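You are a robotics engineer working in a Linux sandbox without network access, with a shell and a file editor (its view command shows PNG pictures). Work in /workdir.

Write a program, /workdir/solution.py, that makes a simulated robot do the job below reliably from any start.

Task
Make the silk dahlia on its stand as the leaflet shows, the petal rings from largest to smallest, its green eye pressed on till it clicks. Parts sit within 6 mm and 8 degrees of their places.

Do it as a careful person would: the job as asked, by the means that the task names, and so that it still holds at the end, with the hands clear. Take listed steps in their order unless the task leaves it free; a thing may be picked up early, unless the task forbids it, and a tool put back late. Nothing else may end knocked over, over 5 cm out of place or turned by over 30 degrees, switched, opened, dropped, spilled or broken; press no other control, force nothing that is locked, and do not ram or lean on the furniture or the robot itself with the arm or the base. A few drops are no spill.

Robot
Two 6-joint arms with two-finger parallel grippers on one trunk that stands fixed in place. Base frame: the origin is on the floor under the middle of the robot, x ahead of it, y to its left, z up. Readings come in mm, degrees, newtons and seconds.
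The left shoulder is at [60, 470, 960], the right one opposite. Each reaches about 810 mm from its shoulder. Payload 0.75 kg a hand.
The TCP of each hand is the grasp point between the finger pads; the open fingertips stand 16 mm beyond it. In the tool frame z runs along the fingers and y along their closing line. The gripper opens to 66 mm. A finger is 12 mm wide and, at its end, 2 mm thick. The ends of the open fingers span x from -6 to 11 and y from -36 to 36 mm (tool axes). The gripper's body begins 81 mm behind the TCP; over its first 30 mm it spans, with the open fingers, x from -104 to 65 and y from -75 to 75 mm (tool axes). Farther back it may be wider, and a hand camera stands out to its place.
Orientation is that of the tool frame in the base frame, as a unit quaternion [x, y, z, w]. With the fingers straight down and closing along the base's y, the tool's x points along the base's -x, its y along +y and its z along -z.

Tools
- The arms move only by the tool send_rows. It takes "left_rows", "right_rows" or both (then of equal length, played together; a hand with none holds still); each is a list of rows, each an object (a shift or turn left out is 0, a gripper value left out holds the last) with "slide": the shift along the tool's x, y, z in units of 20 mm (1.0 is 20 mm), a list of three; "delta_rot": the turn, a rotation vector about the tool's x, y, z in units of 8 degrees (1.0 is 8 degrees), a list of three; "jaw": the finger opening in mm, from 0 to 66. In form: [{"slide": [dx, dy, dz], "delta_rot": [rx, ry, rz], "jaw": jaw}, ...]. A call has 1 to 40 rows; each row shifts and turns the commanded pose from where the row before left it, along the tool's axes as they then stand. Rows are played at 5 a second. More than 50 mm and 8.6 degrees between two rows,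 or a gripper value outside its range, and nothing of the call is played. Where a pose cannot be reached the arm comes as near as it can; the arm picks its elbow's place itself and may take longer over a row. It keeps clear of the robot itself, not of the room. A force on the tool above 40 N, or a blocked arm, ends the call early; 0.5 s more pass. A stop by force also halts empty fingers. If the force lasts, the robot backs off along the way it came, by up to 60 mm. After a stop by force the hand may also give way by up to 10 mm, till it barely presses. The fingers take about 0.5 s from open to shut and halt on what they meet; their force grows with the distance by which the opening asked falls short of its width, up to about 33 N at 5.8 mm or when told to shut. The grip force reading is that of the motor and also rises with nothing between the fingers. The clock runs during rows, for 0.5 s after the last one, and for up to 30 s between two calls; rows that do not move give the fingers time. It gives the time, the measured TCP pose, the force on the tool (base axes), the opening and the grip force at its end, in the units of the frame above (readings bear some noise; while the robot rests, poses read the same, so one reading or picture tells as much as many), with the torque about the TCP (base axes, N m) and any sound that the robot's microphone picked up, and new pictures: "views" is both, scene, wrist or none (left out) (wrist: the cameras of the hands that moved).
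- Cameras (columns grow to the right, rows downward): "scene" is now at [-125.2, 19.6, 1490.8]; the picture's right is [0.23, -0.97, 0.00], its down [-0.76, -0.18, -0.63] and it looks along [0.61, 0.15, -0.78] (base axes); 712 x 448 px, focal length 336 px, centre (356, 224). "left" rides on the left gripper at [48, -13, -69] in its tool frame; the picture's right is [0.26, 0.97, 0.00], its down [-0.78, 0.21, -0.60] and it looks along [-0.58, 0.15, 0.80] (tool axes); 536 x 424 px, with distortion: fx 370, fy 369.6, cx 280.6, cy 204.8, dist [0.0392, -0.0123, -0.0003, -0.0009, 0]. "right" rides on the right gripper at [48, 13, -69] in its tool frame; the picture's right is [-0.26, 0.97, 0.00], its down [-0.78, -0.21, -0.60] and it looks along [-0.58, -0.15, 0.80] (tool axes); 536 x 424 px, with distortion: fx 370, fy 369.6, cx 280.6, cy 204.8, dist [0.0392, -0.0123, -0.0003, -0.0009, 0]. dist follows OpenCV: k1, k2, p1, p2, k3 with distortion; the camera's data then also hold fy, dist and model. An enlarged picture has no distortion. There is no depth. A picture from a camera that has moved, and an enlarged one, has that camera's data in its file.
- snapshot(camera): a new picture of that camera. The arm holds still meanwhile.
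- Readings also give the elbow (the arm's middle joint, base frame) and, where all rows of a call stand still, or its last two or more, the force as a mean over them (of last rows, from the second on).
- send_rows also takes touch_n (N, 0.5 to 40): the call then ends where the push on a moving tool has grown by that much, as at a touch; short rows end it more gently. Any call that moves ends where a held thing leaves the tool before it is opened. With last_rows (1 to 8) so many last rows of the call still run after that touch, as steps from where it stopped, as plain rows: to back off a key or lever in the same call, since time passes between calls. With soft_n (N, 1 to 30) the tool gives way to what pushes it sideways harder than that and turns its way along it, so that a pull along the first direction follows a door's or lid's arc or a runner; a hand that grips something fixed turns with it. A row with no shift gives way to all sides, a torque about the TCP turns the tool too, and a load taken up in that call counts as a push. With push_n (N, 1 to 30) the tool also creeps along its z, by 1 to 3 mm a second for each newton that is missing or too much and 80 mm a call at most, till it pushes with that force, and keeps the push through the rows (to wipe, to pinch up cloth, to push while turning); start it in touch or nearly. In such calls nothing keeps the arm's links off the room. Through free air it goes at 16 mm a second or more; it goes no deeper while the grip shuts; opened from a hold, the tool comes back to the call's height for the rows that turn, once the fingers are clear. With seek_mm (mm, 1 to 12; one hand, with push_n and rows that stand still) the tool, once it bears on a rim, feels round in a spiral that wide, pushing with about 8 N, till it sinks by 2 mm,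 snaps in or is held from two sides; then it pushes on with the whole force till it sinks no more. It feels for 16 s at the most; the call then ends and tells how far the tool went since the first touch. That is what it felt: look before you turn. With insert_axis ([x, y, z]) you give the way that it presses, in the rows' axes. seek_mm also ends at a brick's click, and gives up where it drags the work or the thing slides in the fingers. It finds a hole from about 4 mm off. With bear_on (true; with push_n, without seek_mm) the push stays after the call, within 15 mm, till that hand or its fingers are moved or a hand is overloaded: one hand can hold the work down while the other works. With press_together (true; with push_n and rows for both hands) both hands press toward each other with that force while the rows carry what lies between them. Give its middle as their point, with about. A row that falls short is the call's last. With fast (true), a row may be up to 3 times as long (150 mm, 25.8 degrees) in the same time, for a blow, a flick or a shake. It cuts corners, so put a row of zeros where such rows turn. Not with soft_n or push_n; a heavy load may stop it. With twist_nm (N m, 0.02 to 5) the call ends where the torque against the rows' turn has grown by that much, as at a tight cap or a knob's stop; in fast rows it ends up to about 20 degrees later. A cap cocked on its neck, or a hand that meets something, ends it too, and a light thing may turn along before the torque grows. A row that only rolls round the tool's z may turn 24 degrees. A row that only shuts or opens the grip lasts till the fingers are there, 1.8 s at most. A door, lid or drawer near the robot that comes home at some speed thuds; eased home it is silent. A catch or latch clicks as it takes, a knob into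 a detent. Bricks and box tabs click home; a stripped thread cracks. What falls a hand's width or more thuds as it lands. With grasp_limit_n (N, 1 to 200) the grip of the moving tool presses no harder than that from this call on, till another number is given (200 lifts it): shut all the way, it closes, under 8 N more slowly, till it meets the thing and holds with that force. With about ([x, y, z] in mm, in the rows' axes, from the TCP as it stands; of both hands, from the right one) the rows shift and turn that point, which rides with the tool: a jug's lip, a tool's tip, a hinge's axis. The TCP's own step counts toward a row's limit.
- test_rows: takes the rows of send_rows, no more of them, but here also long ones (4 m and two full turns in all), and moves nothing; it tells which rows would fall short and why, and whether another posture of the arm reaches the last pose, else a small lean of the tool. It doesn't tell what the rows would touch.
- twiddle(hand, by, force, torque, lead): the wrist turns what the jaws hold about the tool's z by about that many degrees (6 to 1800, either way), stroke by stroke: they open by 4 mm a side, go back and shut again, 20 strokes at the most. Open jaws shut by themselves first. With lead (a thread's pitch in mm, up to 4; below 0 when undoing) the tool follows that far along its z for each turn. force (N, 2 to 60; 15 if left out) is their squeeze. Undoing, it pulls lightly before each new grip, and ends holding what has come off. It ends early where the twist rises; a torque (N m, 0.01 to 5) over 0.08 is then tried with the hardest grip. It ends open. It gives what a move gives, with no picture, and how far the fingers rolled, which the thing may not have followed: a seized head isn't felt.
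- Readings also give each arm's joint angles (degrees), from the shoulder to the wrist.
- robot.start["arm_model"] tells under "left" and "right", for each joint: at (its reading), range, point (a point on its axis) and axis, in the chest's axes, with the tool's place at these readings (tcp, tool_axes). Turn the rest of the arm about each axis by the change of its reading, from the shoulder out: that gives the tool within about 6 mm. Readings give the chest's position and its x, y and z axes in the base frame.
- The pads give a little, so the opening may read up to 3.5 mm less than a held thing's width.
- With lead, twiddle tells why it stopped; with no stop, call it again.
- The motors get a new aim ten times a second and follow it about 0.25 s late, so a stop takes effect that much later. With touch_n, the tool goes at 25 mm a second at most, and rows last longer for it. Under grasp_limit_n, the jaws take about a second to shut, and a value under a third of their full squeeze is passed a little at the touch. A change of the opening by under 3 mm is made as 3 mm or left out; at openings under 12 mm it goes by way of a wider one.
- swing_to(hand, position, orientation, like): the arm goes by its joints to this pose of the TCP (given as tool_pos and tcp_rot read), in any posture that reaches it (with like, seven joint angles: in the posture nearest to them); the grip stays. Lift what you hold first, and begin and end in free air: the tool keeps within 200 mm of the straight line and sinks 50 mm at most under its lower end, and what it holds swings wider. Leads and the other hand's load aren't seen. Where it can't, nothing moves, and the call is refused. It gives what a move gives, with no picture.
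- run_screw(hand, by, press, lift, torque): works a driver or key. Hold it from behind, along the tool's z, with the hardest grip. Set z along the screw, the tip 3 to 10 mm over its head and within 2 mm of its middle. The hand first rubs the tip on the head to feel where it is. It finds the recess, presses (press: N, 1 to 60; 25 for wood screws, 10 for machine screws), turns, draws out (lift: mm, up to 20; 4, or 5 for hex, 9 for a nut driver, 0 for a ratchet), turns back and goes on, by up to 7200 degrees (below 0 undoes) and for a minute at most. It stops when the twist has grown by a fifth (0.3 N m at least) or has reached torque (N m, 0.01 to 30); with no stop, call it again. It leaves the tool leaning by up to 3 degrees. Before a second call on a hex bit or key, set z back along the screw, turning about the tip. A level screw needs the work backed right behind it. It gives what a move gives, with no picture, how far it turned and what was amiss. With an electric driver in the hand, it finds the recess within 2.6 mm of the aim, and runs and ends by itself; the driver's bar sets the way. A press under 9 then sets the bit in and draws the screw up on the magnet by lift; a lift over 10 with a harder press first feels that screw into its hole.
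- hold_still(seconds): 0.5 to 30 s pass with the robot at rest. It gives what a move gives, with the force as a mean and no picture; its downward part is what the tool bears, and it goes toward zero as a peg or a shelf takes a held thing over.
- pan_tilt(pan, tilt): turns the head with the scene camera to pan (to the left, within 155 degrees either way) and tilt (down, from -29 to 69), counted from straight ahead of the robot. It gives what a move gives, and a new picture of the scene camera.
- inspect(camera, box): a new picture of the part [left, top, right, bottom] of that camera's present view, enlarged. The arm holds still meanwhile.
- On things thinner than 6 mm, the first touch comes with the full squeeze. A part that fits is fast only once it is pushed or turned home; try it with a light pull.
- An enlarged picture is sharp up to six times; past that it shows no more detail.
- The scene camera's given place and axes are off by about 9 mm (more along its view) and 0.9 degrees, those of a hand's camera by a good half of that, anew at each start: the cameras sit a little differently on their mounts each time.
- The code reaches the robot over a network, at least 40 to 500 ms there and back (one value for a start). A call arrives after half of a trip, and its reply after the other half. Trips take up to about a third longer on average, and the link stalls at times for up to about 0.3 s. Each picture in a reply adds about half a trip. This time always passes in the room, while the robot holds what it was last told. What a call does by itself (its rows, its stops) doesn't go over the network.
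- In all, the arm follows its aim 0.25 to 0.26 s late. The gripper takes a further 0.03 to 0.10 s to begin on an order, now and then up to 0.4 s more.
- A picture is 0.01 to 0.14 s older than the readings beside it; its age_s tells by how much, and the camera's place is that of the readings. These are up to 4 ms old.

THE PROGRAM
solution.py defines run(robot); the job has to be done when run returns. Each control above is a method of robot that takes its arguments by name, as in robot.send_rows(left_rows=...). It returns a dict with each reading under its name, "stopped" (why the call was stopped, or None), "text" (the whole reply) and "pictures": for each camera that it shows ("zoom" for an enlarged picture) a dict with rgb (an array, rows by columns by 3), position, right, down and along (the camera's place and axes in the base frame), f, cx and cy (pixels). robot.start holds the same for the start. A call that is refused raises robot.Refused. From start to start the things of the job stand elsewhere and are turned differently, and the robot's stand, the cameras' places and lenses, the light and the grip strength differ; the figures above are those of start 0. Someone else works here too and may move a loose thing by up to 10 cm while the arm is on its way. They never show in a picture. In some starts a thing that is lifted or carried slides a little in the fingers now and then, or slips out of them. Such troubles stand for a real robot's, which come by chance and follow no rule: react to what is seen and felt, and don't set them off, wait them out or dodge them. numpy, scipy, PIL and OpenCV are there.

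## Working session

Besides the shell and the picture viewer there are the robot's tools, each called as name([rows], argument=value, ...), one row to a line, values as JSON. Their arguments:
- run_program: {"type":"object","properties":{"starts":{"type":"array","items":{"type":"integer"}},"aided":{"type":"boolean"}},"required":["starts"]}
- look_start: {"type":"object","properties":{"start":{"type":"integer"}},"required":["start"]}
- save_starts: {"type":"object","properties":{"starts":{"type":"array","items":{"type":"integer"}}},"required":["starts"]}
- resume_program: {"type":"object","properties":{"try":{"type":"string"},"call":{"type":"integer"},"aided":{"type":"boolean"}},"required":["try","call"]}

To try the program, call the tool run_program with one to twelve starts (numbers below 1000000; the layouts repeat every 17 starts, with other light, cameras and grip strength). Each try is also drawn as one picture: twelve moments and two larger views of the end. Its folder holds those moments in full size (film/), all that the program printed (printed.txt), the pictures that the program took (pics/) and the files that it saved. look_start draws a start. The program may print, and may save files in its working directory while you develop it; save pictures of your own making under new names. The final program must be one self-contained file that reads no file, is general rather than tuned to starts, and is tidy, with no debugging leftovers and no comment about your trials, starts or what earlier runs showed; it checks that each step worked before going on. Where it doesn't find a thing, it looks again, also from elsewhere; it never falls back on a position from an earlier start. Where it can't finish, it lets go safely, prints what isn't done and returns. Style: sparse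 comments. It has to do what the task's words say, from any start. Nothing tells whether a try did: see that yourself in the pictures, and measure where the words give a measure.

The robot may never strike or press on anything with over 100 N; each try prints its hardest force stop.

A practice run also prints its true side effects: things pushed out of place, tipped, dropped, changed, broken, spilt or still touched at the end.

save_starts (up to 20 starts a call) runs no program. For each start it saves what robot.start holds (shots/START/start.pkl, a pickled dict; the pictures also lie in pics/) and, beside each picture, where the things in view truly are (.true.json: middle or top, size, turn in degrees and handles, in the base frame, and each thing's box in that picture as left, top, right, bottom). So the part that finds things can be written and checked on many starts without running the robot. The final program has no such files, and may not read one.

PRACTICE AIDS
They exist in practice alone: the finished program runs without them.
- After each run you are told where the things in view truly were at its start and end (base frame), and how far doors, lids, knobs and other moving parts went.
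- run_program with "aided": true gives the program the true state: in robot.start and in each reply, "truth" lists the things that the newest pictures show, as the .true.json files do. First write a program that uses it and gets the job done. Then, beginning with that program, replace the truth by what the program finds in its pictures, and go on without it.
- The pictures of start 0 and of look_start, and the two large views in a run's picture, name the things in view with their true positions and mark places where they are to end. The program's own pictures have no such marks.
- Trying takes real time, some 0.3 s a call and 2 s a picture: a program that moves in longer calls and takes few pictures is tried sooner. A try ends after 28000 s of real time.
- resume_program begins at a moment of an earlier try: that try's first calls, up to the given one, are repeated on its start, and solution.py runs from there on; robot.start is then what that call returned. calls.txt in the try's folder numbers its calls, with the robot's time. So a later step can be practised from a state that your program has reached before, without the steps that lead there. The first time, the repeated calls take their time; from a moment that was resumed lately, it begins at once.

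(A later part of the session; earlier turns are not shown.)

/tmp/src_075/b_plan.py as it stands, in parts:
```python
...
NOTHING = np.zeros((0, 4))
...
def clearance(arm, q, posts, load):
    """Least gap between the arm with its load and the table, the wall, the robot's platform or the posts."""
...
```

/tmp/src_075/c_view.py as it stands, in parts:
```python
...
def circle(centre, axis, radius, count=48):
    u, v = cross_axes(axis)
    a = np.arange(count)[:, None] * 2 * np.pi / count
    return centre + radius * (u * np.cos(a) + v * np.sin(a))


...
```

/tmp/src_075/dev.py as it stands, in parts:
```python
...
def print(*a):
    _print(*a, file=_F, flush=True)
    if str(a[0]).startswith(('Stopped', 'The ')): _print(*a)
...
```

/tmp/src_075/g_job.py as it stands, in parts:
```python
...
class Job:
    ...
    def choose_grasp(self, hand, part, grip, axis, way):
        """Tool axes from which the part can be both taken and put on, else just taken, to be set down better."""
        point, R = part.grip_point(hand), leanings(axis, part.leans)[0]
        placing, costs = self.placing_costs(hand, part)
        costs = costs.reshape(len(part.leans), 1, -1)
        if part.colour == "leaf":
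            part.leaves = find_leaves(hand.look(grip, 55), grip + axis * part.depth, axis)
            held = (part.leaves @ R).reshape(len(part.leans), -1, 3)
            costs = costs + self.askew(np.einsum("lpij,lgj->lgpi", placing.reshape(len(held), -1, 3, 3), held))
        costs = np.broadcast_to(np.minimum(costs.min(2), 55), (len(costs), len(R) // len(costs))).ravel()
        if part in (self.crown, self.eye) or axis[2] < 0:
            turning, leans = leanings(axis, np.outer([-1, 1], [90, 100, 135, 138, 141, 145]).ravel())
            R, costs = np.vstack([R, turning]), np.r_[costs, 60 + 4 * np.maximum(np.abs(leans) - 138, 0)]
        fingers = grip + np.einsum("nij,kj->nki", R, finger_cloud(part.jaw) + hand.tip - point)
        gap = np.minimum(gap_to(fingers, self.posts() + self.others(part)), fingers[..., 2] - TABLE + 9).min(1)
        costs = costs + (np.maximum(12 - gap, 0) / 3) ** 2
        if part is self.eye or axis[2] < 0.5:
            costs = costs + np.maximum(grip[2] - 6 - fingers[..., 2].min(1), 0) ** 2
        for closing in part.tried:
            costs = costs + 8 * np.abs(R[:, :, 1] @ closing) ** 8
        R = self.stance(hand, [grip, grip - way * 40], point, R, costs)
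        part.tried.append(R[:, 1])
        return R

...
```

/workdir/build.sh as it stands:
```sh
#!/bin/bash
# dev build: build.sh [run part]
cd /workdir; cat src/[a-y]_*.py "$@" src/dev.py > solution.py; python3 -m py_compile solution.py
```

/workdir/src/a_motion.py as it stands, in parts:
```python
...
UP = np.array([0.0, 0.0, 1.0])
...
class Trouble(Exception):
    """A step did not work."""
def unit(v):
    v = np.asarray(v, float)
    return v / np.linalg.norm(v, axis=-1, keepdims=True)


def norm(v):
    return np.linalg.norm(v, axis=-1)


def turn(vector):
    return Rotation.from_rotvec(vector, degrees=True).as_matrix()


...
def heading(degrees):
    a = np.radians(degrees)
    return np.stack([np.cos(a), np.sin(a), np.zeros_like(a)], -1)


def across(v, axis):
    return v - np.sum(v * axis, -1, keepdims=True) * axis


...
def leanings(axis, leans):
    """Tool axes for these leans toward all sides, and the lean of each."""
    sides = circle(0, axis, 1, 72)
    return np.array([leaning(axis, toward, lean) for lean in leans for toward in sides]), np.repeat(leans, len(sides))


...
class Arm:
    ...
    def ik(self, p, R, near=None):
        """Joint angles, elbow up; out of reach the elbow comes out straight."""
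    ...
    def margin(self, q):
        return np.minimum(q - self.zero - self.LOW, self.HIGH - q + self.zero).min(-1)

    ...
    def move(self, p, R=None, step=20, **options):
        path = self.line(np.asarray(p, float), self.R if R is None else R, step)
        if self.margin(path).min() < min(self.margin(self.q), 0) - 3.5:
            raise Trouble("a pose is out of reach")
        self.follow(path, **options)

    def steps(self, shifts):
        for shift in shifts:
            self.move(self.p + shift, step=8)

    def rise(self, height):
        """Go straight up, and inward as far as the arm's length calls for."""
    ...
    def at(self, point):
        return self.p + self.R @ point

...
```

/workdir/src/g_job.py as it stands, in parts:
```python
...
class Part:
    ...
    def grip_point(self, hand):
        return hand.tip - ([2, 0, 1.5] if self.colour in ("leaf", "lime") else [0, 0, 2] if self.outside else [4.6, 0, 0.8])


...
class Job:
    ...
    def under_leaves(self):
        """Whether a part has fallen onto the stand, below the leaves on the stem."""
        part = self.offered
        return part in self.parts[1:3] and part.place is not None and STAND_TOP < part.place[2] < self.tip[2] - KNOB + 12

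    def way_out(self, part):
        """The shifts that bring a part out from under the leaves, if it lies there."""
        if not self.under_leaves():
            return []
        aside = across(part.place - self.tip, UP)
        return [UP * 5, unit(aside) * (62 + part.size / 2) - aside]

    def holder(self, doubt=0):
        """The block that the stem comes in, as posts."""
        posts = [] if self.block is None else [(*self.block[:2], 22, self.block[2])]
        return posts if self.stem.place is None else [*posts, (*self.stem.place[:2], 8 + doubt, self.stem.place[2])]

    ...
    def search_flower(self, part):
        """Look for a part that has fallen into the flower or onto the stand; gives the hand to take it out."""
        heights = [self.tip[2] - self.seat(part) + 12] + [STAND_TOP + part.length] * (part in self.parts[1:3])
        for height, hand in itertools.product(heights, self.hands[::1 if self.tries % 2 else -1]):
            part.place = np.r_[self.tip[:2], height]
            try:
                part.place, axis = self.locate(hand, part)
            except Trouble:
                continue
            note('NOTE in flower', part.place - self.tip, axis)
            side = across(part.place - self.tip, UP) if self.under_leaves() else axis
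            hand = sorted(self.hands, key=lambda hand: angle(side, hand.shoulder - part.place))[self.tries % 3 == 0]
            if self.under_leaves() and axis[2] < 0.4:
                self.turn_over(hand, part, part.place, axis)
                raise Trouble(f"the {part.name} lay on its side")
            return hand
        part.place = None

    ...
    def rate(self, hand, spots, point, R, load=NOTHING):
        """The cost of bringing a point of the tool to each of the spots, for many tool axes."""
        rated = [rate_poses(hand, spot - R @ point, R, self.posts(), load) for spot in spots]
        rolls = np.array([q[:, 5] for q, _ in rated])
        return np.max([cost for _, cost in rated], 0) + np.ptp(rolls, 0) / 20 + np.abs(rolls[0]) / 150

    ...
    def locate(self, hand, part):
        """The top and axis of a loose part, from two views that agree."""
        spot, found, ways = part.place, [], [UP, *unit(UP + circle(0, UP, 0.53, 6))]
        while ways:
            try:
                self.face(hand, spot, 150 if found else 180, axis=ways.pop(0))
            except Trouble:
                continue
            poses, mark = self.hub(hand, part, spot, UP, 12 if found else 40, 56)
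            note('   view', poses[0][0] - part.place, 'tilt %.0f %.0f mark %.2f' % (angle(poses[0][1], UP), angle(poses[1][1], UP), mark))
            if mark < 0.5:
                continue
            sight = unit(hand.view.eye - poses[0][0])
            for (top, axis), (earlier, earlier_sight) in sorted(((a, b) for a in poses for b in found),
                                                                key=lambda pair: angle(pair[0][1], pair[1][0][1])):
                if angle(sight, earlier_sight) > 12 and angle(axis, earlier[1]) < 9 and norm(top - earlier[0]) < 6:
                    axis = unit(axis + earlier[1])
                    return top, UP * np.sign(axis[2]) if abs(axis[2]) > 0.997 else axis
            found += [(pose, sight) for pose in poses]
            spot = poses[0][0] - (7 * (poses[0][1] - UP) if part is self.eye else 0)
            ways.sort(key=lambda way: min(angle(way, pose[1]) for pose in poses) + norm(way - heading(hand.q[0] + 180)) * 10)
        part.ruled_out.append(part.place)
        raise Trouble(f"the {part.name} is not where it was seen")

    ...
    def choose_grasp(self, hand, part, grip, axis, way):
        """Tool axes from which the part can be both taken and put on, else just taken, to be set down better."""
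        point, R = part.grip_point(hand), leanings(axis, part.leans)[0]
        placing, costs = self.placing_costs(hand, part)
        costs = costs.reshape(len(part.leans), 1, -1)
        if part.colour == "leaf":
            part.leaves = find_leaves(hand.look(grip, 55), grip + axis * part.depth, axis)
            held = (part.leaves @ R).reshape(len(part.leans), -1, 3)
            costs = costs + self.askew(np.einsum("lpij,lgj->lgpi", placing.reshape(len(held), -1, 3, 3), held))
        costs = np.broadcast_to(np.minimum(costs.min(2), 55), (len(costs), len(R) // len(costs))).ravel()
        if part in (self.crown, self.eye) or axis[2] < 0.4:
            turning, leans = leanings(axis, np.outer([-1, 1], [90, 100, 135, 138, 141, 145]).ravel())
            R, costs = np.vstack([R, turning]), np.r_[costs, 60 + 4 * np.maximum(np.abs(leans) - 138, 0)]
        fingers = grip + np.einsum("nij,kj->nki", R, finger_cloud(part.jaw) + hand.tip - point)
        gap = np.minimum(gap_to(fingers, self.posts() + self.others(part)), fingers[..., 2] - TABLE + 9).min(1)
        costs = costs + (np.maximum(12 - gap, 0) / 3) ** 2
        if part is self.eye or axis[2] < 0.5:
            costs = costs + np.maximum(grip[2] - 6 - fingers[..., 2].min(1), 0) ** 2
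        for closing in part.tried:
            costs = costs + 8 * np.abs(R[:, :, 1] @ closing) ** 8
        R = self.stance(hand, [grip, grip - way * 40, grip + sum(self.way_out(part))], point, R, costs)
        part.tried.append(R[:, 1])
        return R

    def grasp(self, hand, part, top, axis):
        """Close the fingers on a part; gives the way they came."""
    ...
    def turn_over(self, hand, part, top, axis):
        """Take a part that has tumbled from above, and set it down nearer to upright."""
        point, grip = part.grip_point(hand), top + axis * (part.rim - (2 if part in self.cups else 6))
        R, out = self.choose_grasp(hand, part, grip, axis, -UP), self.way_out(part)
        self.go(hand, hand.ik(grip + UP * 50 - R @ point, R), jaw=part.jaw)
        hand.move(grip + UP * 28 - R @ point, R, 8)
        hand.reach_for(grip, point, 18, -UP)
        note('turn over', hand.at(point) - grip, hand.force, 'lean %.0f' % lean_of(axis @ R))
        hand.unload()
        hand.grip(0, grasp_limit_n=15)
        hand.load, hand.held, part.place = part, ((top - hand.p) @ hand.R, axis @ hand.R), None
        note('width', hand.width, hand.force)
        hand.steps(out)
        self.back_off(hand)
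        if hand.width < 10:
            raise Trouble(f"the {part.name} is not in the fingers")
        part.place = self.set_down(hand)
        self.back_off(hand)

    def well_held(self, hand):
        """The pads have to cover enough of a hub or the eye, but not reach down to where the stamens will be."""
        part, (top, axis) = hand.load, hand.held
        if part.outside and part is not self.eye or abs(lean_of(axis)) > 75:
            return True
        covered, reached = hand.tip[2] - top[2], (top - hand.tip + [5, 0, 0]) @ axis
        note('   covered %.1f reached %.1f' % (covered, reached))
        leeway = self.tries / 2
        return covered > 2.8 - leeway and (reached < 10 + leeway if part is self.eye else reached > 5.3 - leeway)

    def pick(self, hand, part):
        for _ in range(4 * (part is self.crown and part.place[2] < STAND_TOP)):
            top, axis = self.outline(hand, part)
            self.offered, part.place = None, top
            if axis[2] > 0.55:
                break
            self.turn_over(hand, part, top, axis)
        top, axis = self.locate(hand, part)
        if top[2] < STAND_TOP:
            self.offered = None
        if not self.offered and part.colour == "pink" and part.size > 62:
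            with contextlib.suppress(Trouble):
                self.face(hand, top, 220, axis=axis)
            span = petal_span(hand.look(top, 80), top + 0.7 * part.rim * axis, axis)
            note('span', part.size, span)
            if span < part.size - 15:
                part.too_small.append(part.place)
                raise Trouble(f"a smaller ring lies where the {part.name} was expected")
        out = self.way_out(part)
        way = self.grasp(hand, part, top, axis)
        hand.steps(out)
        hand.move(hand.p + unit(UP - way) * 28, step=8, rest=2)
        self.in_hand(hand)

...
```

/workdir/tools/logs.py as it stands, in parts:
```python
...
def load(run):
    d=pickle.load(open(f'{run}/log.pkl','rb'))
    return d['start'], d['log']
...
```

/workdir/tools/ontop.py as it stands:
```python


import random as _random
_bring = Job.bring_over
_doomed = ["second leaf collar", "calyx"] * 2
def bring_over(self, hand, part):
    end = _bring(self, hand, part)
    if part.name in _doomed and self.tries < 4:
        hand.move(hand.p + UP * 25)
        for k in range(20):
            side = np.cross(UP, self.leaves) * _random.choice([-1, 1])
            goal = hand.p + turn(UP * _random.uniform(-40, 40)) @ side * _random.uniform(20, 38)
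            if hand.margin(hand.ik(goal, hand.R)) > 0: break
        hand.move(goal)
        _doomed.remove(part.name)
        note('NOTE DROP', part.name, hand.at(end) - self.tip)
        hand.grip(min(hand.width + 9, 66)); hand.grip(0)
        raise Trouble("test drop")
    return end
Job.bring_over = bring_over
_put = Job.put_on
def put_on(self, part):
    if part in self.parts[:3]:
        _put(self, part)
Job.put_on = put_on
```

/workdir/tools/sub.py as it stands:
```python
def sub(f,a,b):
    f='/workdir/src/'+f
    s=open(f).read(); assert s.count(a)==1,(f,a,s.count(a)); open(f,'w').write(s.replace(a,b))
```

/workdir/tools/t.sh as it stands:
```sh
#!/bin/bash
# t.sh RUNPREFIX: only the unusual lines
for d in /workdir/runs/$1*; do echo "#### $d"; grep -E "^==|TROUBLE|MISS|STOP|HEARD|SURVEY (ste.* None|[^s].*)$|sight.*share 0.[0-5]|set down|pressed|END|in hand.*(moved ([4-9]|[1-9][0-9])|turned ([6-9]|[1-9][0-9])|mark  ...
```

```bash
cd /workdir && tools/t.sh 077 120 | grep -v -E "SURVEY|sight st|in hand|MISS|HEARD|NOTE search|^==" | awk '{k=$0; gsub(/[-0-9.\[\] ]/,"",k); c[k]++; if(/^####/){delete c}; if(c[k]<=3)print}' | cut -c1-120
```

```text
#### /workdir/runs/077_start196
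  [266] NOTE DROP second leaf collar [-30.05 -20.17  31.2 ]
  [268] TROUBLE test drop
  [330] TROUBLE the second leaf collar is not where it was seen
  [396] TROUBLE the second leaf collar is not where it was seen
  [490] NOTE in flower [ -30.86  -19.11 -123.76] [0. 0. 1.]
  [514] TROUBLE the second leaf collar has to be taken anew
  [516] set down second leaf collar [525.5  575.5  750.45] tilt 12
  [624] NOTE DROP calyx [-35.29   6.05  29.  ]
  [626] TROUBLE test drop
  [722] NOTE in flower [ -36.11    6.43 -128.84] [0. 0. 1.]
  [746] TROUBLE the calyx has to be taken anew
  [748] set down calyx [525.5  550.5  747.86] tilt 15
  [806] NOTE DROP calyx [23.41 -4.55 27.58]
  [808] TROUBLE test drop
  [857] TROUBLE a place is out of the left hand's reach
  [882] TROUBLE a place is out of the left hand's reach
  [907] TROUBLE a place is out of the left hand's reach
END calls 1066 cpu 133
#### /workdir/runs/077_start198
  [276] NOTE DROP second leaf collar [  4.43 -24.05  26.65]
  [278] TROUBLE test drop
  [337] TROUBLE the second leaf collar is not where it was seen
  [495] TROUBLE the second leaf collar is not where it was seen
  [667] TROUBLE the second leaf collar is not where it was seen
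  [829] TROUBLE the second leaf collar is not to be seen
  [1385] TROUBLE the second leaf collar is not to be seen
END calls 1787 cpu 366
#### /workdir/runs/077_start199
  [262] NOTE DROP second leaf collar [ -0.73 -20.04  26.91]
  [264] TROUBLE test drop
  [339] NOTE DROP second leaf collar [ -2.18 -34.27  31.58]
  [341] TROUBLE test drop
  [408] TROUBLE the second leaf collar is not where it was seen
  [502] NOTE in flower [  -1.83  -33.24 -125.09] [0. 0. 1.]
  [510] TROUBLE a place is out of the left hand's reach
  [581] NOTE in flower [  -2.35  -33.7  -125.47] [0. 0. 1.]
  [606] TROUBLE the second leaf collar has to be taken anew
  [611] set down second leaf collar [ 500.5  -499.5   750.41] tilt 11
  [729] NOTE DROP calyx [-12.05 -25.83  21.18]
  [731] TROUBLE test drop
  [834] NOTE in flower [ -13.19  -23.96 -130.51] [0. 0. 1.]
  [859] TROUBLE the calyx has to be taken anew
  [864] set down calyx [350.5 -99.5 747.8] tilt 14
  [922] NOTE DROP calyx [-10.08 -23.75  27.5 ]
  [1043] TROUBLE a place is out of the left hand's reach
  [1168] TROUBLE the calyx has to be taken anew
  [1173] set down calyx [350.5  -99.5  747.94] tilt 16
END calls 1256 cpu 158
#### /workdir/runs/077_start200
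  [272] NOTE DROP second leaf collar [ 21.7  -16.61  25.24]
  [274] TROUBLE test drop
  [334] TROUBLE the second leaf collar is not where it was seen
  [515] NOTE DROP second leaf collar [-29.92   0.12  24.34]
  [517] TROUBLE test drop
  [535] TROUBLE the stem's tip is not where it was expected
  [553] NOTE stand moved [-28.16  -3.61   0.  ] [ 0.25 -0.08  0.  ]
  [603] TROUBLE the second leaf collar is not where it was seen
  [621] NOTE stand moved [-28.19  -3.56   0.  ] [0.15 0.12 0.  ]
  [699] NOTE in flower [ -29.96  -12.72 -124.54] [0. 0. 1.]
  [707] TROUBLE a place is out of the right hand's reach
  [798] NOTE in flower [ -29.52  -13.75 -124.94] [0. 0. 1.]
  [806] TROUBLE a place is out of the left hand's reach
  [824] NOTE stand moved [-28.02  -4.15   0.  ] [ 0.74 -0.12  0.  ]
  [861] TROUBLE the second leaf collar is not seen in its place
  [955] NOTE in flower [ -29.61  -13.66 -124.97] [0. 0. 1.]
  [962] TROUBLE a place is out of the right hand's reach
  [1065] TROUBLE a place is out of the left hand's reach
  [1166] TROUBLE a place is out of the right hand's reach
END calls 1275 cpu 195
#### /workdir/runs/077_start202
  [265] NOTE DROP second leaf collar [  5.47 -34.    25.74]
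  [267] TROUBLE test drop
  [328] TROUBLE the second leaf collar is not where it was seen
  [383] NOTE in flower [   9.76  -13.07 -125.82] [0.08 0.73 0.68]
  [391] TROUBLE a place is out of the right hand's reach
  [494] NOTE in flower [   9.58  -12.73 -125.03] [0.08 0.72 0.69]
  [512] TROUBLE a place is out of the left hand's reach
  [611] NOTE in flower [   9.52  -13.01 -125.53] [0.07 0.73 0.68]
  [619] TROUBLE a place is out of the right hand's reach
  [747] TROUBLE a place is out of the right hand's reach
  [829] TROUBLE a place is out of the left hand's reach
  [1181] TROUBLE a place is out of the left hand's reach
END calls 1375 cpu 217
```

```bash
cd /workdir && cat tools/env.py tools/logs.py | head -60; grep -E "leaves|^  \[[0-9]+\] tip" runs/077_start20[02]/notes.txt runs/077_start19[68]/notes.txt | head -20
```

```text
import sys,glob; sys.path.insert(0,'/workdir/tools')
from logs import *
for f in sorted(glob.glob('/workdir/src/[a-z]_*.py')): exec(compile(open(f).read(),f,'exec'))
np.set_printoptions(precision=2,suppress=True,linewidth=200)
def draw(view,pts=(),col=(0,255,255),im=None,r=1):
    im=np.clip(view.rgb,0,255).astype(np.uint8) if im is None else im
    for u in pts:
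        if np.isfinite(u).all() and abs(u).max()<1e4: cv2.circle(im,(int((u[0]-.5)*16),int((u[1]-.5)*16)),int(r*16),col,-1,cv2.LINE_AA,4)
    return im
import pickle, cv2, glob, numpy as np
def load(run):
    d=pickle.load(open(f'{run}/log.pkl','rb'))
    return d['start'], d['log']
def pic(e,cam=None):
    ps=e['r']['pictures']; p=dict(ps[cam] if cam else next(iter(ps.values())))
    p['rgb']=np.ascontiguousarray(cv2.imdecode(p['png'],1)[...,::-1]); return p
def last(start='*'): return sorted(glob.glob(f'runs/*_start{start}'))[-1]
def sheet(ims,cols=4,W=380,out='/tmp/m.png',labels=None):
    ims=[cv2.resize(m,(W,int(m.shape[0]*W/m.shape[1])),interpolation=cv2.INTER_AREA) for m in ims]
    H=max(m.shape[0] for m in ims); rows=(len(ims)+cols-1)//cols
    o=np.zeros((rows*H,cols*W,3),np.uint8)
    for i,m in enumerate(ims):
        if m.ndim==2: m=np.dstack([m]*3)
        o[(i//cols)*H:(i//cols)*H+m.shape[0],(i%cols)*W:(i%cols+1)*W]=m
        if labels: cv2.putText(o,str(labels[i]),((i%cols)*W+2,(i//cols)*H+12),0,.42,(0,255,255),1,cv2.LINE_AA)
    cv2.imwrite(out,o[...,::-1])
def plot(panels,out='/tmp/m.png',W=1400,H=300):
    ims=[]
    for x,Y,name in panels:
        im=np.full((H,W,3),255,np.uint8); x=np.array(x,float); Y=np.array(Y,float).reshape(len(x),-1); lo,hi=Y.min(),Y.max()
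        X=(40+(x-x.min())/np.ptp(x)*(W-50)).astype(int)
        for v in np.linspace(lo,hi,7):
            y=int(H-10-(v-lo)/(hi-lo)*(H-20)); cv2.line(im,(40,y),(W,y),(220,220,220)); cv2.putText(im,'%.1f'%v,(0,y+4),0,.4,(0,0,0))
        for k in range(0,len(x),max(1,len(x)//14)): cv2.putText(im,'%g'%x[k],(X[k],H-2),0,.4,(0,0,0))
        for k,c in zip(range(Y.shape[1]),[(0,0,255),(0,160,0),(255,0,0),(0,160,220),(200,0,200),(0,0,0)]):
            P=np.c_[X,(H-10-(Y[:,k]-lo)/(hi-lo)*(H-20)).astype(int)]
            cv2.polylines(im,[P],False,c,1,cv2.LINE_AA)
            for p in P: cv2.circle(im,tuple(map(int,p)),2,c,-1)
        cv2.putText(im,name,(60,14),0,.5,(0,0,0)); ims.append(im)
    cv2.imwrite(out,np.vstack(ims))
runs/077_start200/notes.txt:  [169] tip [  2.17  -1.17 143.68]
runs/077_start200/notes.txt:  [230] leaves -99.0
runs/077_start200/notes.txt:  [310] leaves -104.00000000000001
runs/077_start200/notes.txt:  [471] leaves -104.00000000000001
runs/077_start200/notes.txt:  [578] leaves -96.00000000000001
runs/077_start202/notes.txt:  [171] tip [ -2.75  -1.4  143.87]
runs/077_start202/notes.txt:  [228] leaves -15.000000000000014
runs/077_start202/notes.txt:  [305] leaves -14.0
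runs/077_start196/notes.txt:  [177] tip [ -1.61   0.04 144.02]
runs/077_start196/notes.txt:  [233] leaves -87.00000000000001
runs/077_start196/notes.txt:  [305] leaves -87.00000000000001
runs/077_start196/notes.txt:  [371] leaves -88.00000000000003
runs/077_start196/notes.txt:  [541] leaves -87.00000000000001
runs/077_start198/notes.txt:  [183] tip [  0.89   0.24 144.1 ]
runs/077_start198/notes.txt:  [241] leaves -16.00000000000003
runs/077_start198/notes.txt:  [314] leaves -175.0
runs/077_start198/notes.txt:  [471] leaves -174.00000000000003
runs/077_start198/notes.txt:  [642] leaves -174.00000000000003
runs/077_start198/notes.txt:  [869] leaves -174.00000000000003
runs/077_start198/notes.txt:  [1027] leaves -174.00000000000003
```

```bash
cd /workdir && cat > tools/under.py <<'E'
import sys; sys.path.insert(0,'/workdir/tools')
from env import *
def note(*a): pass
start,log=load('runs/077_start200')
class R_: pass
r=R_(); r.start=start; r.Refused=KeyError
job=Job(r); job.tries=2
part=job.parts[1]; job.offered=part; job.loose=job.parts[1:]
for st in [(378,20),(380,71),(457,-10),(474,111),(487,68),(400,-80)]:
    job.stand=np.r_[st,780.]; job.tip=job.stand+UP*143.5; job.aligned=True
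    job.walls=[(780,y,66,1005) for y in range(-150,250,20)]
    for rad in (18,30,42):
        row=''
        for a in range(0,360,30):
            job.leaves=heading(a+75.); part.place=np.r_[(job.tip+heading(a)*rad)[:2],798]
            s=''
            for hand in job.hands:
                point,R=part.grip_point(hand),leanings(UP,part.leans)[0]; grip=part.place-UP*7.7
                c1=job.rate(hand,[grip,grip+UP*40],point,R).min()
                c2=job.rate(hand,[grip,grip+UP*40,grip+sum(job.way_out(part))],point,R).min()
                s+='X' if np.isinf(c1) else 'o' if np.isinf(c2) else '.'
            row+=' '+s
        print(st,rad,row)
E
python3 tools/under.py
```

```text
(378, 20) 18  Xo oX .X .X .X .o oo oo o. X. X. X.
(378, 20) 30  Xo .X .X .X .X .o oo oo o. o. X. X.
(378, 20) 42  o. .o .X .X .o .. .. .. .. o. X. X.
(380, 71) 18  XX .X .X .X .X .X oo oo o. o. X. X.
(380, 71) 30  oo .X .X .X .X .o oo oo o. o. X. X.
(380, 71) 42  .o .X .X .X .X .. .. .. .. .. o. o.
(457, -10) 18  XX XX .X .X .X .o .o o. o. X. X. X.
(457, -10) 30  XX XX .X .X .X .. .. .. o. X. X. X.
(457, -10) 42  Xo oX .X .X .o .. .. .. .. X. X. X.
(474, 111) 18  XX oX .X .X .X .X .o .. .. o. X. XX
(474, 111) 30  XX oX .X .X .X .X .. .. .. o. X. Xo
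(474, 111) 42  oX .X .X .X .X .X .. .. .. .. o. X.
(487, 68) 18  XX XX .X .X .X .X .. .. .. X. X. XX
(487, 68) 30  XX oX .X .X .X .X .. .. .. o. X. Xo
(487, 68) 42  XX .X .X .X .X .. .. .. .. o. X. X.
(400, -80) 18  Xo XX .X .X .o .o oo oo X. X. X. X.
(400, -80) 30  X. oo .X .X .. .. oo o. o. X. X. X.
(400, -80) 42  X. .o .o .o .. .. .. .. o. X. X. X.
```

```bash
cd /workdir && python3 - <<'E'
import sys; sys.path.insert(0,'tools')
from sub import sub
sub('a_motion.py','''    def steps(self, shifts):
        for shift in shifts:
            self.move(self.p + shift, step=8)

''','')
sub('g_job.py','''    def way_out(self, part):
        """The shifts that bring a part out from under the leaves, if it lies there."""
        if not self.under_leaves():
            return []
        aside = across(part.place - self.tip, UP)
        return [UP * 5, unit(aside) * (62 + part.size / 2) - aside]

''','')
sub('g_job.py','''[grip, grip - way * 40, grip + sum(self.way_out(part))]''','''[grip, grip - way * 40]''')
sub('g_job.py','''        if part in (self.crown, self.eye) or axis[2] < 0.4:''','''        if part in (self.crown, self.eye) or axis[2] < 0 or self.under_leaves():''')
sub('g_job.py','''            if self.under_leaves() and axis[2] < 0.4:
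                self.turn_over(hand, part, part.place, axis)
                raise Trouble(f"the {part.name} lay on its side")''','''            if self.under_leaves() and axis[2] < 0.9:
                self.turn_over(hand, part, part.place, axis)
                raise Trouble(f"the {part.name} lay tipped on the stand")''')
sub('g_job.py','''        out = self.way_out(part)
        way = self.grasp(hand, part, top, axis)
        hand.steps(out)
''','''        under, way = self.under_leaves(), self.grasp(hand, part, top, axis)
        if under:
            self.draw_out(hand)
''')
sub('g_job.py','''        R, out = self.choose_grasp(hand, part, grip, axis, -UP), self.way_out(part)
''','''        R, under = self.choose_grasp(hand, part, grip, axis, -UP), self.under_leaves()
''')
sub('g_job.py','''        hand.steps(out)
''','''        if under:
            self.draw_out(hand)
''')
sub('g_job.py','''    def well_held(self, hand):''','''    def draw_out(self, hand):
        """Bring the held part out from under the leaves, as far and as straight as the arm can."""
        hand.move(hand.p + UP * 5, step=3)
        aside = across(hand.at(hand.held[0]) - self.tip, UP)
        shifts = np.array([turn(UP * by) @ unit(aside) * (62 + hand.load.size / 2 - norm(aside)) * share
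                           for share in (1, 0.7, 0.4) for by in (0, -25, 25, -50, 50)])
        q = hand.ik(hand.p + shifts, hand.R)
        fit = (hand.margin(q) > 0) & (clearance(hand, q, self.walls + self.holder(), NOTHING) > 3)
        note('NOTE draw out', np.argmax(fit), fit.any())
        if fit.any():
            hand.move(hand.p + shifts[np.argmax(fit)], step=8)

    def well_held(self, hand):''')
sub('g_job.py','''        spot, found, ways = part.place, [], [UP, *unit(UP + circle(0, UP, 0.53, 6))]
''','''        slant = 0.9 if self.tries in (4, 6, 9) else 0.53
        spot, found, ways = part.place, [], [UP, *unit(UP + circle(0, UP, slant, 6))]
''')
E
./build.sh tools/ontop.py
```

```text
(no output)
```

```bash
cd /workdir && python3 - <<'E'
import sys; sys.path.insert(0,'tools')
from sub import sub
sub('g_job.py','''        slant = 0.9 if self.tries in (4, 6, 9) else 0.53
        spot, found, ways = part.place, [], [UP, *unit(UP + circle(0, UP, slant, 6))]
''','''        spot, found, ways = part.place, [], [UP, *unit(UP + circle(0, UP, 0.53 + 0.05 * self.tries, 6))]
''')
E
./build.sh tools/ontop.py
```

```text
(no output)
```

run_program(starts=[200,202,198,201,195], aided=true)

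```text
start 200: the program ran to its end; ended at 2049 s after 949 calls; force stops 0; side effects: none; picture: runs/078_start200/film.png
truly, at the start (base frame, mm): flower stand middle [378.0, 20.0, 760.0], turned -20.0 degrees; dahlia stem middle [502.0, -308.0, 837.0], turned -90.0 degrees; dahlia leaf collar middle [463.0, -190.0, 757.0], turned -90.0 degrees; dahlia leaf collar middle [579.0, -160.0, 751.0], turned 91.0 degrees; dahlia calyx middle [255.0, -353.0, 749.0], turned -8.0 degrees; petal ring middle [530.0, 422.0, 754.0], turned 68.0 degrees; petal ring middle [381.0, 241.0, 758.0], turned -79.0 degrees; petal ring middle [364.0, 373.0, 760.0], turned 115.0 degrees; petal ring middle [516.0, 252.0, 761.0], turned -79.0 degrees; petal ring middle [295.0, -112.0, 762.0], turned 135.0 degrees; petal ring middle [296.0, -227.0, 760.0], turned 45.0 degrees; stamen crown middle [536.0, -264.0, 755.0], turned 96.0 degrees; flower eye middle [310.0, -297.0, 755.0], turned 57.0 degrees; dahlia parts board middle [419.0, 311.0, 747.0], turned -79.0 degrees; dahlia trimmings board middle [415.0, -230.0, 757.0], turned -90.0 degrees; dahlia leaflet middle [739.0, 70.0, 873.0], turned -85.0 degrees
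truly, at the end (base frame, mm): flower stand middle [378.0, 19.0, 760.0], turned -20.0 degrees; dahlia stem middle [378.0, 18.0, 835.0], turned -28.0 degrees; dahlia leaf collar middle [378.0, 18.0, 811.0], turned -29.0 degrees; dahlia leaf collar middle [378.0, 17.0, 829.0], turned -24.0 degrees; dahlia calyx middle [378.0, 18.0, 844.0], turned -83.0 degrees; petal ring middle [530.0, 422.0, 754.0], turned 68.0 degrees; petal ring middle [381.0, 241.0, 758.0], turned -79.0 degrees; petal ring middle [364.0, 373.0, 760.0], turned 115.0 degrees; petal ring middle [516.0, 252.0, 761.0], turned -79.0 degrees; petal ring middle [297.0, -151.0, 762.0], turned 65.0 degrees; petal ring middle [296.0, -227.0, 760.0], turned 45.0 degrees; stamen crown middle [536.0, -264.0, 755.0], turned 96.0 degrees; flower eye middle [310.0, -297.0, 755.0], turned 57.0 degrees; dahlia parts board middle [419.0, 311.0, 747.0], turned -79.0 degrees

start 202: the program ran to its end; ended at 1848 s after 992 calls; force stops 0; side effects: none; picture: runs/078_start202/film.png
truly, at the start (base frame, mm): flower stand middle [380.0, 71.0, 760.0], turned 163.0 degrees; dahlia stem middle [562.0, -280.0, 837.0], turned -89.0 degrees; dahlia leaf collar middle [522.0, -162.0, 757.0], turned -89.0 degrees; dahlia leaf collar middle [589.0, -162.0, 757.0], turned -89.0 degrees; dahlia calyx middle [438.0, -98.0, 754.0], turned 44.0 degrees; petal ring middle [510.0, 406.0, 754.0], turned -5.0 degrees; petal ring middle [347.0, 308.0, 758.0], turned -96.0 degrees; petal ring middle [307.0, 464.0, 760.0], turned 43.0 degrees; petal ring middle [517.0, 267.0, 758.0], turned -109.0 degrees; petal ring middle [355.0, -89.0, 762.0], turned 89.0 degrees; petal ring middle [384.0, -311.0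, 760.0], turned 25.0 degrees; stamen crown middle [487.0, -279.0, 755.0], turned 152.0 degrees; flower eye middle [388.0, -243.0, 755.0], turned -38.0 degrees; dahlia trimmings board middle [474.0, -203.0, 757.0], turned -89.0 degrees
truly, at the end (base frame, mm): flower stand middle [380.0, 71.0, 760.0], turned 163.0 degrees; dahlia stem middle [381.0, 72.0, 835.0], turned -22.0 degrees; dahlia leaf collar middle [382.0, 72.0, 811.0], turned -19.0 degrees; dahlia leaf collar middle [382.0, 72.0, 829.0], turned -19.0 degrees; dahlia calyx middle [382.0, 72.0, 844.0], turned -116.0 degrees; petal ring middle [510.0, 406.0, 754.0], turned -5.0 degrees; petal ring middle [347.0, 308.0, 758.0], turned -96.0 degrees; petal ring middle [307.0, 464.0, 760.0], turned 43.0 degrees; petal ring middle [517.0, 267.0, 758.0], turned -109.0 degrees; petal ring middle [354.0, -89.0, 762.0], turned 89.0 degrees; petal ring middle [383.0, -311.0, 760.0], turned 25.0 degrees; stamen crown middle [486.0, -279.0, 755.0], turned 152.0 degrees; flower eye middle [386.0, -244.0, 755.0], turned -38.0 degrees; dahlia parts board middle [443.0, 397.0, 747.0], turned -90.0 degrees

start 198: the program ran to its end; ended at 2162 s after 1131 calls; force stops 0; side effects: none; picture: runs/078_start198/film.png
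truly, at the start (base frame, mm): flower stand middle [474.0, 111.0, 760.0], turned 25.0 degrees; dahlia stem middle [555.0, -268.0, 837.0], turned -87.0 degrees; dahlia leaf collar middle [510.0, -153.0, 757.0], turned -87.0 degrees; dahlia leaf collar middle [592.0, -116.0, 757.0], turned -81.0 degrees; dahlia calyx middle [449.0, -154.0, 754.0], turned -98.0 degrees; petal ring middle [602.0, 438.0, 754.0], turned 14.0 degrees; petal ring middle [392.0, 307.0, 758.0], turned 163.0 degrees; petal ring middle [443.0, 448.0, 760.0], turned 51.0 degrees; petal ring middle [538.0, 287.0, 761.0], turned 74.0 degrees; petal ring middle [316.0, -93.0, 762.0], turned 150.0 degrees; petal ring middle [364.0, -217.0, 760.0], turned 142.0 degrees; stamen crown middle [507.0, -266.0, 755.0], turned -44.0 degrees; flower eye middle [592.0, -307.0, 755.0], turned -112.0 degrees; dahlia trimmings board middle [464.0, -195.0, 757.0], turned -87.0 degrees; dahlia parts board middle [464.0, 335.0, 747.0], turned -96.0 degrees
truly, at the end (base frame, mm): flower stand middle [474.0, 111.0, 760.0], turned 25.0 degrees; dahlia stem middle [474.0, 113.0, 835.0], turned 37.0 degrees; dahlia leaf collar middle [474.0, 113.0, 829.0], turned -6.0 degrees; dahlia leaf collar middle [474.0, 113.0, 811.0], turned -3.0 degrees; dahlia calyx middle [474.0, 113.0, 844.0], turned 10.0 degrees; petal ring middle [602.0, 438.0, 754.0], turned 14.0 degrees; petal ring middle [392.0, 307.0, 758.0], turned 163.0 degrees; petal ring middle [443.0, 448.0, 760.0], turned 51.0 degrees; petal ring middle [538.0, 287.0, 761.0], turned 74.0 degrees; petal ring middle [316.0, -94.0, 762.0], turned 150.0 degrees; petal ring middle [364.0, -217.0, 760.0], turned 142.0 degrees; stamen crown middle [507.0,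 -266.0, 755.0], turned -44.0 degrees; dahlia parts board middle [464.0, 335.0, 747.0], turned -96.0 degrees

start 201: the program ran to its end; ended at 1776 s after 1015 calls; force stops 0; side effects: none; picture: runs/078_start201/film.png
truly, at the start (base frame, mm): flower stand middle [392.0, 73.0, 760.0], turned 16.0 degrees; dahlia stem middle [552.0, -258.0, 837.0], turned -90.0 degrees; dahlia leaf collar middle [327.0, -309.0, 749.0], turned -4.0 degrees; dahlia leaf collar middle [593.0, -151.0, 757.0], turned 114.0 degrees; dahlia calyx middle [497.0, -93.0, 754.0], turned -120.0 degrees; petal ring middle [599.0, 510.0, 754.0], turned -91.0 degrees; petal ring middle [384.0, 259.0, 754.0], turned -108.0 degrees; petal ring middle [335.0, 464.0, 760.0], turned -133.0 degrees; petal ring middle [581.0, 309.0, 761.0], turned 169.0 degrees; petal ring middle [303.0, -124.0, 756.0], turned 54.0 degrees; petal ring middle [360.0, -225.0, 760.0], turned -90.0 degrees; stamen crown middle [459.0, -305.0, 752.0], turned -174.0 degrees; flower eye middle [600.0, -277.0, 755.0], turned 94.0 degrees; dahlia trimmings board middle [465.0, -180.0, 757.0], turned -90.0 degrees; dahlia parts board middle [474.0, 396.0, 747.0], turned -86.0 degrees; dahlia leaflet middle [773.0, 88.0, 873.0], turned -89.0 degrees
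truly, at the end (base frame, mm): flower stand middle [392.0, 73.0, 760.0], turned 16.0 degrees; dahlia stem middle [392.0, 72.0, 835.0], turned -24.0 degrees; dahlia leaf collar middle [392.0, 72.0, 829.0], turned -29.0 degrees; dahlia leaf collar middle [392.0, 72.0, 811.0], turned 143.0 degrees; dahlia calyx middle [392.0, 72.0, 844.0], turned 50.0 degrees; petal ring middle [599.0, 510.0, 754.0], turned -91.0 degrees; petal ring middle [384.0, 259.0, 754.0], turned -108.0 degrees; petal ring middle [335.0, 464.0, 760.0], turned -133.0 degrees; petal ring middle [581.0, 309.0, 761.0], turned 169.0 degrees; petal ring middle [303.0, -124.0, 756.0], turned 54.0 degrees; petal ring middle [360.0, -225.0, 760.0], turned -90.0 degrees; stamen crown middle [459.0, -305.0, 752.0], turned -174.0 degrees; flower eye middle [600.0, -277.0, 755.0], turned 94.0 degrees; dahlia parts board middle [474.0, 396.0, 747.0], turned -86.0 degrees

start 195: the program ran to its end; ended at 3430 s after 1644 calls; force stops 0; side effects: none; picture: runs/078_start195/film.png
truly, at the start (base frame, mm): flower stand middle [469.0, -54.0, 760.0], turned -163.0 degrees; dahlia stem middle [552.0, -358.0, 837.0], turned -90.0 degrees; dahlia leaf collar middle [513.0, -240.0, 757.0], turned -90.0 degrees; dahlia leaf collar middle [613.0, -176.0, 757.0], turned 92.0 degrees; dahlia calyx middle [441.0, -162.0, 754.0], turned 95.0 degrees; petal ring middle [591.0, 420.0, 754.0], turned -49.0 degrees; petal ring middle [424.0, 172.0, 756.0], turned 95.0 degrees; petal ring middle [330.0, 310.0, 760.0], turned 22.0 degrees; petal ring middle [594.0, 183.0, 761.0], turned 129.0 degrees; petal ring middle [355.0, -181.0, 762.0], turned 101.0 degrees; petal ring middle [459.0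, -412.0, 754.0], turned 140.0 degrees; stamen crown middle [621.0, -350.0, 752.0], turned 120.0 degrees; flower eye middle [369.0, -290.0, 755.0], turned 102.0 degrees; dahlia trimmings board middle [465.0, -280.0, 757.0], turned -90.0 degrees; dahlia parts board middle [474.0, 300.0, 747.0], turned -89.0 degrees
truly, at the end (base frame, mm): flower stand middle [469.0, -54.0, 760.0], turned -163.0 degrees; dahlia stem middle [469.0, -54.0, 835.0], turned 116.0 degrees; dahlia leaf collar middle [469.0, -54.0, 811.0], turned 82.0 degrees; dahlia leaf collar middle [484.0, -37.0, 791.0], turned 80.0 degrees; dahlia calyx middle [441.0, -162.0, 754.0], turned 95.0 degrees; petal ring middle [591.0, 420.0, 754.0], turned -49.0 degrees; petal ring middle [424.0, 172.0, 756.0], turned 95.0 degrees; petal ring middle [330.0, 310.0, 760.0], turned 22.0 degrees; petal ring middle [594.0, 183.0, 761.0], turned 129.0 degrees; petal ring middle [355.0, -181.0, 762.0], turned 101.0 degrees; petal ring middle [459.0, -412.0, 754.0], turned 140.0 degrees; stamen crown middle [621.0, -350.0, 752.0], turned 120.0 degrees; flower eye middle [369.0, -290.0, 755.0], turned 102.0 degrees; dahlia parts board middle [474.0, 300.0, 747.0], turned -89.0 degrees
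Stopped, as the second leaf collar is not to be seen. Not in place: second leaf collar, calyx, 124 mm ring, 110 mm ring, 96 mm ring, 82 mm ring, 62 mm ring, 48 mm ring, stamen crown, eye.
```

```bash
cd /workdir && tools/t.sh 078 120 | grep -E "####|DROP|in flower|draw out|tipped|reach" | awk '{k=$0; gsub(/[-0-9.\[\] ]/,"",k); c[k]++; if(/^####/){delete c}; if(c[k]<=3)print}' | cut -c1-100; grep -n -E "view|in flower|TROUBLE" runs/078_start195/notes.txt | sed -n 14,60p | cut -c1-100
```

```text
#### /workdir/runs/078_start195
  [278] NOTE DROP second leaf collar [-21.17  -5.71  29.41]
  [356] NOTE DROP second leaf collar [34.57 13.81 28.09]
#### /workdir/runs/078_start198
  [278] NOTE DROP second leaf collar [ -2.58 -30.24  28.17]
  [433] NOTE in flower [   9.01   -9.23 -124.54] [0.16 0.59 0.79]
  [453] NOTE draw out 0 True
  [467] TROUBLE the second leaf collar lay tipped on the stand
  [519] NOTE DROP second leaf collar [-16.15 -35.02  28.61]
  [608] NOTE in flower [ -16.83  -34.15 -124.52] [0. 0. 1.]
  [629] NOTE draw out 0 True
  [751] NOTE DROP calyx [  7.86 -34.93  23.06]
  [847] NOTE in flower [   0.83  -26.27 -130.55] [0. 0. 1.]
  [866] NOTE draw out 0 True
  [930] NOTE DROP calyx [  2.73 -20.6   18.61]
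#### /workdir/runs/078_start200
  [262] TROUBLE a place is out of the right hand's reach
  [327] NOTE DROP second leaf collar [ -9.27 -24.91  14.31]
  [409] NOTE DROP second leaf collar [  1.68 -19.02  27.38]
  [567] NOTE DROP calyx [ 8.04 26.04 21.86]
  [653] NOTE in flower [   5.48   23.99 -117.85] [-0.1   0.78  0.62]
  [763] NOTE in flower [  15.87   22.13 -130.46] [0. 0. 1.]
  [783] NOTE draw out 0 True
  [850] NOTE DROP calyx [16.72 20.58 28.08]
#### /workdir/runs/078_start201
  [273] NOTE DROP second leaf collar [-31.21 -17.67  26.08]
  [353] NOTE DROP second leaf collar [39.49 11.35 24.22]
  [527] NOTE in flower [  39.13   12.23 -123.82] [0. 0. 1.]
  [535] TROUBLE a place is out of the right hand's reach
  [629] NOTE in flower [  37.71   10.51 -123.76] [0. 0. 1.]
  [652] NOTE draw out 4 True
  [833] NOTE DROP calyx [ -8.68 -24.77  26.47]
  [913] NOTE DROP calyx [-0.66 25.72 35.05]
#### /workdir/runs/078_start202
  [281] NOTE DROP second leaf collar [13.15 25.96 22.4 ]
  [426] NOTE in flower [  11.59   15.44 -124.26] [0. 0. 1.]
  [445] NOTE draw out 0 True
  [512] NOTE DROP second leaf collar [10.6  27.27 30.23]
  [606] NOTE in flower [  18.5    18.26 -124.53] [0. 0. 1.]
  [626] NOTE draw out 0 True
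  [741] NOTE DROP calyx [-15.37 -27.62  24.62]
  [811] NOTE in flower [  -8.8   -22.89 -117.53] [-0.55 -0.62  0.55]
  [825] NOTE draw out 0 True
  [837] TROUBLE the calyx lay tipped on the stand
  [891] NOTE DROP calyx [ -6.86 -25.75  25.59]
82:  [420]    view [ 6.98  3.85 33.89] tilt 36 113 mark 0.12
83:  [423]    view [-31.25   9.43  17.06] tilt 25 25 mark 0.00
84:  [426]    view [-28.97   2.56  20.34] tilt 47 47 mark 0.00
85:  [426] TROUBLE the second leaf collar is not where it was seen
93:  [476]    view [ 3.91  0.21 -5.17] tilt 1 21 mark 0.41
94:  [479]    view [ 3.32  0.37 -5.16] tilt 1 87 mark 0.40
95:  [482]    view [ 3.81 -0.18 -5.24] tilt 0 70 mark 0.40
96:  [485]    view [ 3.87 -0.02 -4.72] tilt 0 52 mark 0.40
97:  [488]    view [ 4.25  0.06 -4.93] tilt 1 56 mark 0.40
98:  [492]    view [ 4.48  0.81 -4.82] tilt 1 60 mark 0.40
99:  [495]    view [ 3.95  0.51 -5.23] tilt 1 60 mark 0.40
100:  [495] TROUBLE the second leaf collar is not where it was seen
107:  [539]    view [0. 0. 0.] tilt 0 0 mark 0.00
108:  [542]    view [ 33.71 -24.32  12.12] tilt 29 141 mark 0.14
109:  [545]    view [-13.44  11.82  31.71] tilt 49 129 mark 0.32
110:  [548]    view [-9.34 -9.58  8.63] tilt 55 123 mark 0.15
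111:  [552]    view [ -2.51  43.25 -27.  ] tilt 43 127 mark 0.19
112:  [556]    view [0. 0. 0.] tilt 0 0 mark 0.00
113:  [559]    view [ 5.07 24.56 -6.99] tilt 25 25 mark 0.00
114:  [565]    view [0. 0. 0.] tilt 0 0 mark 0.00
115:  [568]    view [0. 0. 0.] tilt 0 0 mark 0.00
116:  [571]    view [0. 0. 0.] tilt 0 0 mark 0.00
117:  [574]    view [0. 0. 0.] tilt 0 0 mark 0.00
118:  [577]    view [ -1.68 -16.3   41.48] tilt 27 27 mark 0.00
119:  [580]    view [22.78 -5.38  9.41] tilt 36 115 mark 0.13
120:  [583]    view [0. 0. 0.] tilt 0 0 mark 0.00
121:  [587]    view [0. 0. 0.] tilt 0 0 mark 0.00
122:  [590]    view [0. 0. 0.] tilt 0 0 mark 0.00
123:  [593]    view [0. 0. 0.] tilt 0 0 mark 0.00
124:  [596]    view [-11.41  -8.36  44.15] tilt 11 11 mark 0.00
125:  [600]    view [  1.82 -30.81  -9.72] tilt 27 27 mark 0.00
126:  [603]    view [0. 0. 0.] tilt 0 0 mark 0.00
127:  [606]    view [17.94 20.27 11.89] tilt 56 56 mark 0.00
128:  [611]    view [0. 0. 0.] tilt 0 0 mark 0.00
129:  [614]    view [0. 0. 0.] tilt 0 0 mark 0.00
130:  [617]    view [-16.76  19.36  28.38] tilt 57 118 mark 0.11
131:  [620]    view [0. 0. 0.] tilt 0 0 mark 0.00
132:  [624]    view [-10.25 -34.4  -29.16] tilt 54 122 mark 0.24
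133:  [627]    view [-32.22  -2.27 -22.63] tilt 20 20 mark 0.00
134:  [631]    view [0. 0. 0.] tilt 0 0 mark 0.00
139:  [647]    view [0. 0. 0.] tilt 0 0 mark 0.00
140:  [651]    view [ 15.23  -6.39 -16.48] tilt 29 29 mark 0.00
141:  [654]    view [0. 0. 0.] tilt 0 0 mark 0.00
142:  [657]    view [0. 0. 0.] tilt 0 0 mark 0.00
143:  [660]    view [-1.31 23.37 36.84] tilt 14 14 mark 0.00
144:  [663]    view [10.41 10.11 21.42] tilt 29 29 mark 0.00
145:  [667]    view [0. 0. 0.] tilt 0 0 mark 0.00
```

```bash
cd /workdir && awk -F'[][]' '$2>=225 && $2<=325' runs/078_start200/notes.txt | grep -v SURVEY | cut -c1-150 | head -30; grep -c "out of the" runs/07[0-4]*/notes.txt runs/06[4-9]*/notes.txt | grep -v ":0"
```

```text
  [229] down [  0.02  -0.69 -46.37] [-1.1  0.1  1.8] share 0.70
  [233] top first leaf collar dz -0.2 miss 0.6 share 0.77
  [235] leaves -60.00000000000001
  [240]    view [17.28  2.27 -7.65] tilt 49 75 mark 0.83
  [243]    view [17.84  2.42 -8.52] tilt 33 49 mark 0.95
  [256] at [-0.75  0.87  0.41] up -0.8 [ 6.7  2.5 -2. ] tilt 49 lean 65
  [260] in hand [ 3.39 -0.43  5.73] moved 9.9 turned 18.5 lean 48.4 side -4.0 seen 47.7 -5.2 mark 0.79 12.7
  [260]    covered 12.8 reached 12.7
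  [262] in hand [ 3.57 -0.01  5.13] moved 0.8 turned 3.6 lean 47.4 side -0.5 seen 47.3 -0.9 mark 0.79 11.8
  [262] TROUBLE a place is out of the right hand's reach
  [267] set down second leaf collar [ 525.5 -474.5  750.8] tilt 15
  [289] leaves -60.00000000000001
  [295]    view [16.47 -2.37 -7.13] tilt 0 24 mark 0.95
  [298]    view [16.48 -2.35 -7.51] tilt 0 79 mark 0.96
  [308] at [-0.89 -0.57  1.63] up -1.8 [ 0.   0.2 -0.5] tilt 0 lean 38
  [310] in hand [6.19 0.18 9.74] moved 0.5 turned 0.2 lean 37.9 side 0.0 seen 38.0 0.4 mark 0.94 11.8
  [310]    covered 8.8 reached 12.2
  [312] in hand [6.24 0.21 9.64] moved 0.1 turned 0.0 lean 37.9 side 0.0 seen 37.7 0.5 mark 0.93 11.8
  [312] askew 0.9058732302852492
  [314] in hand [6.15 0.18 9.79] moved 0.2 turned 0.0 lean 37.9 side 0.0 seen 37.8 0.4 mark 0.95 11.8
  [320] in hand [6.14 0.19 9.81] moved 0.0 turned 0.0 lean 37.9 side 0.0 seen 37.7 0.6 mark 0.92 11.8
runs/072_start5/notes.txt:22
runs/074_start194/notes.txt:1
runs/064_start160/notes.txt:1
runs/065_start163/notes.txt:1
runs/068_start173/notes.txt:1
runs/068_start177/notes.txt:1
runs/069_start180/notes.txt:1
```

```bash
cd /workdir && ./build.sh && cp -r src /tmp/src_078; df -h /workdir | tail -1
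```

```text
/dev/vda        252G   25G   58G  30% /
```

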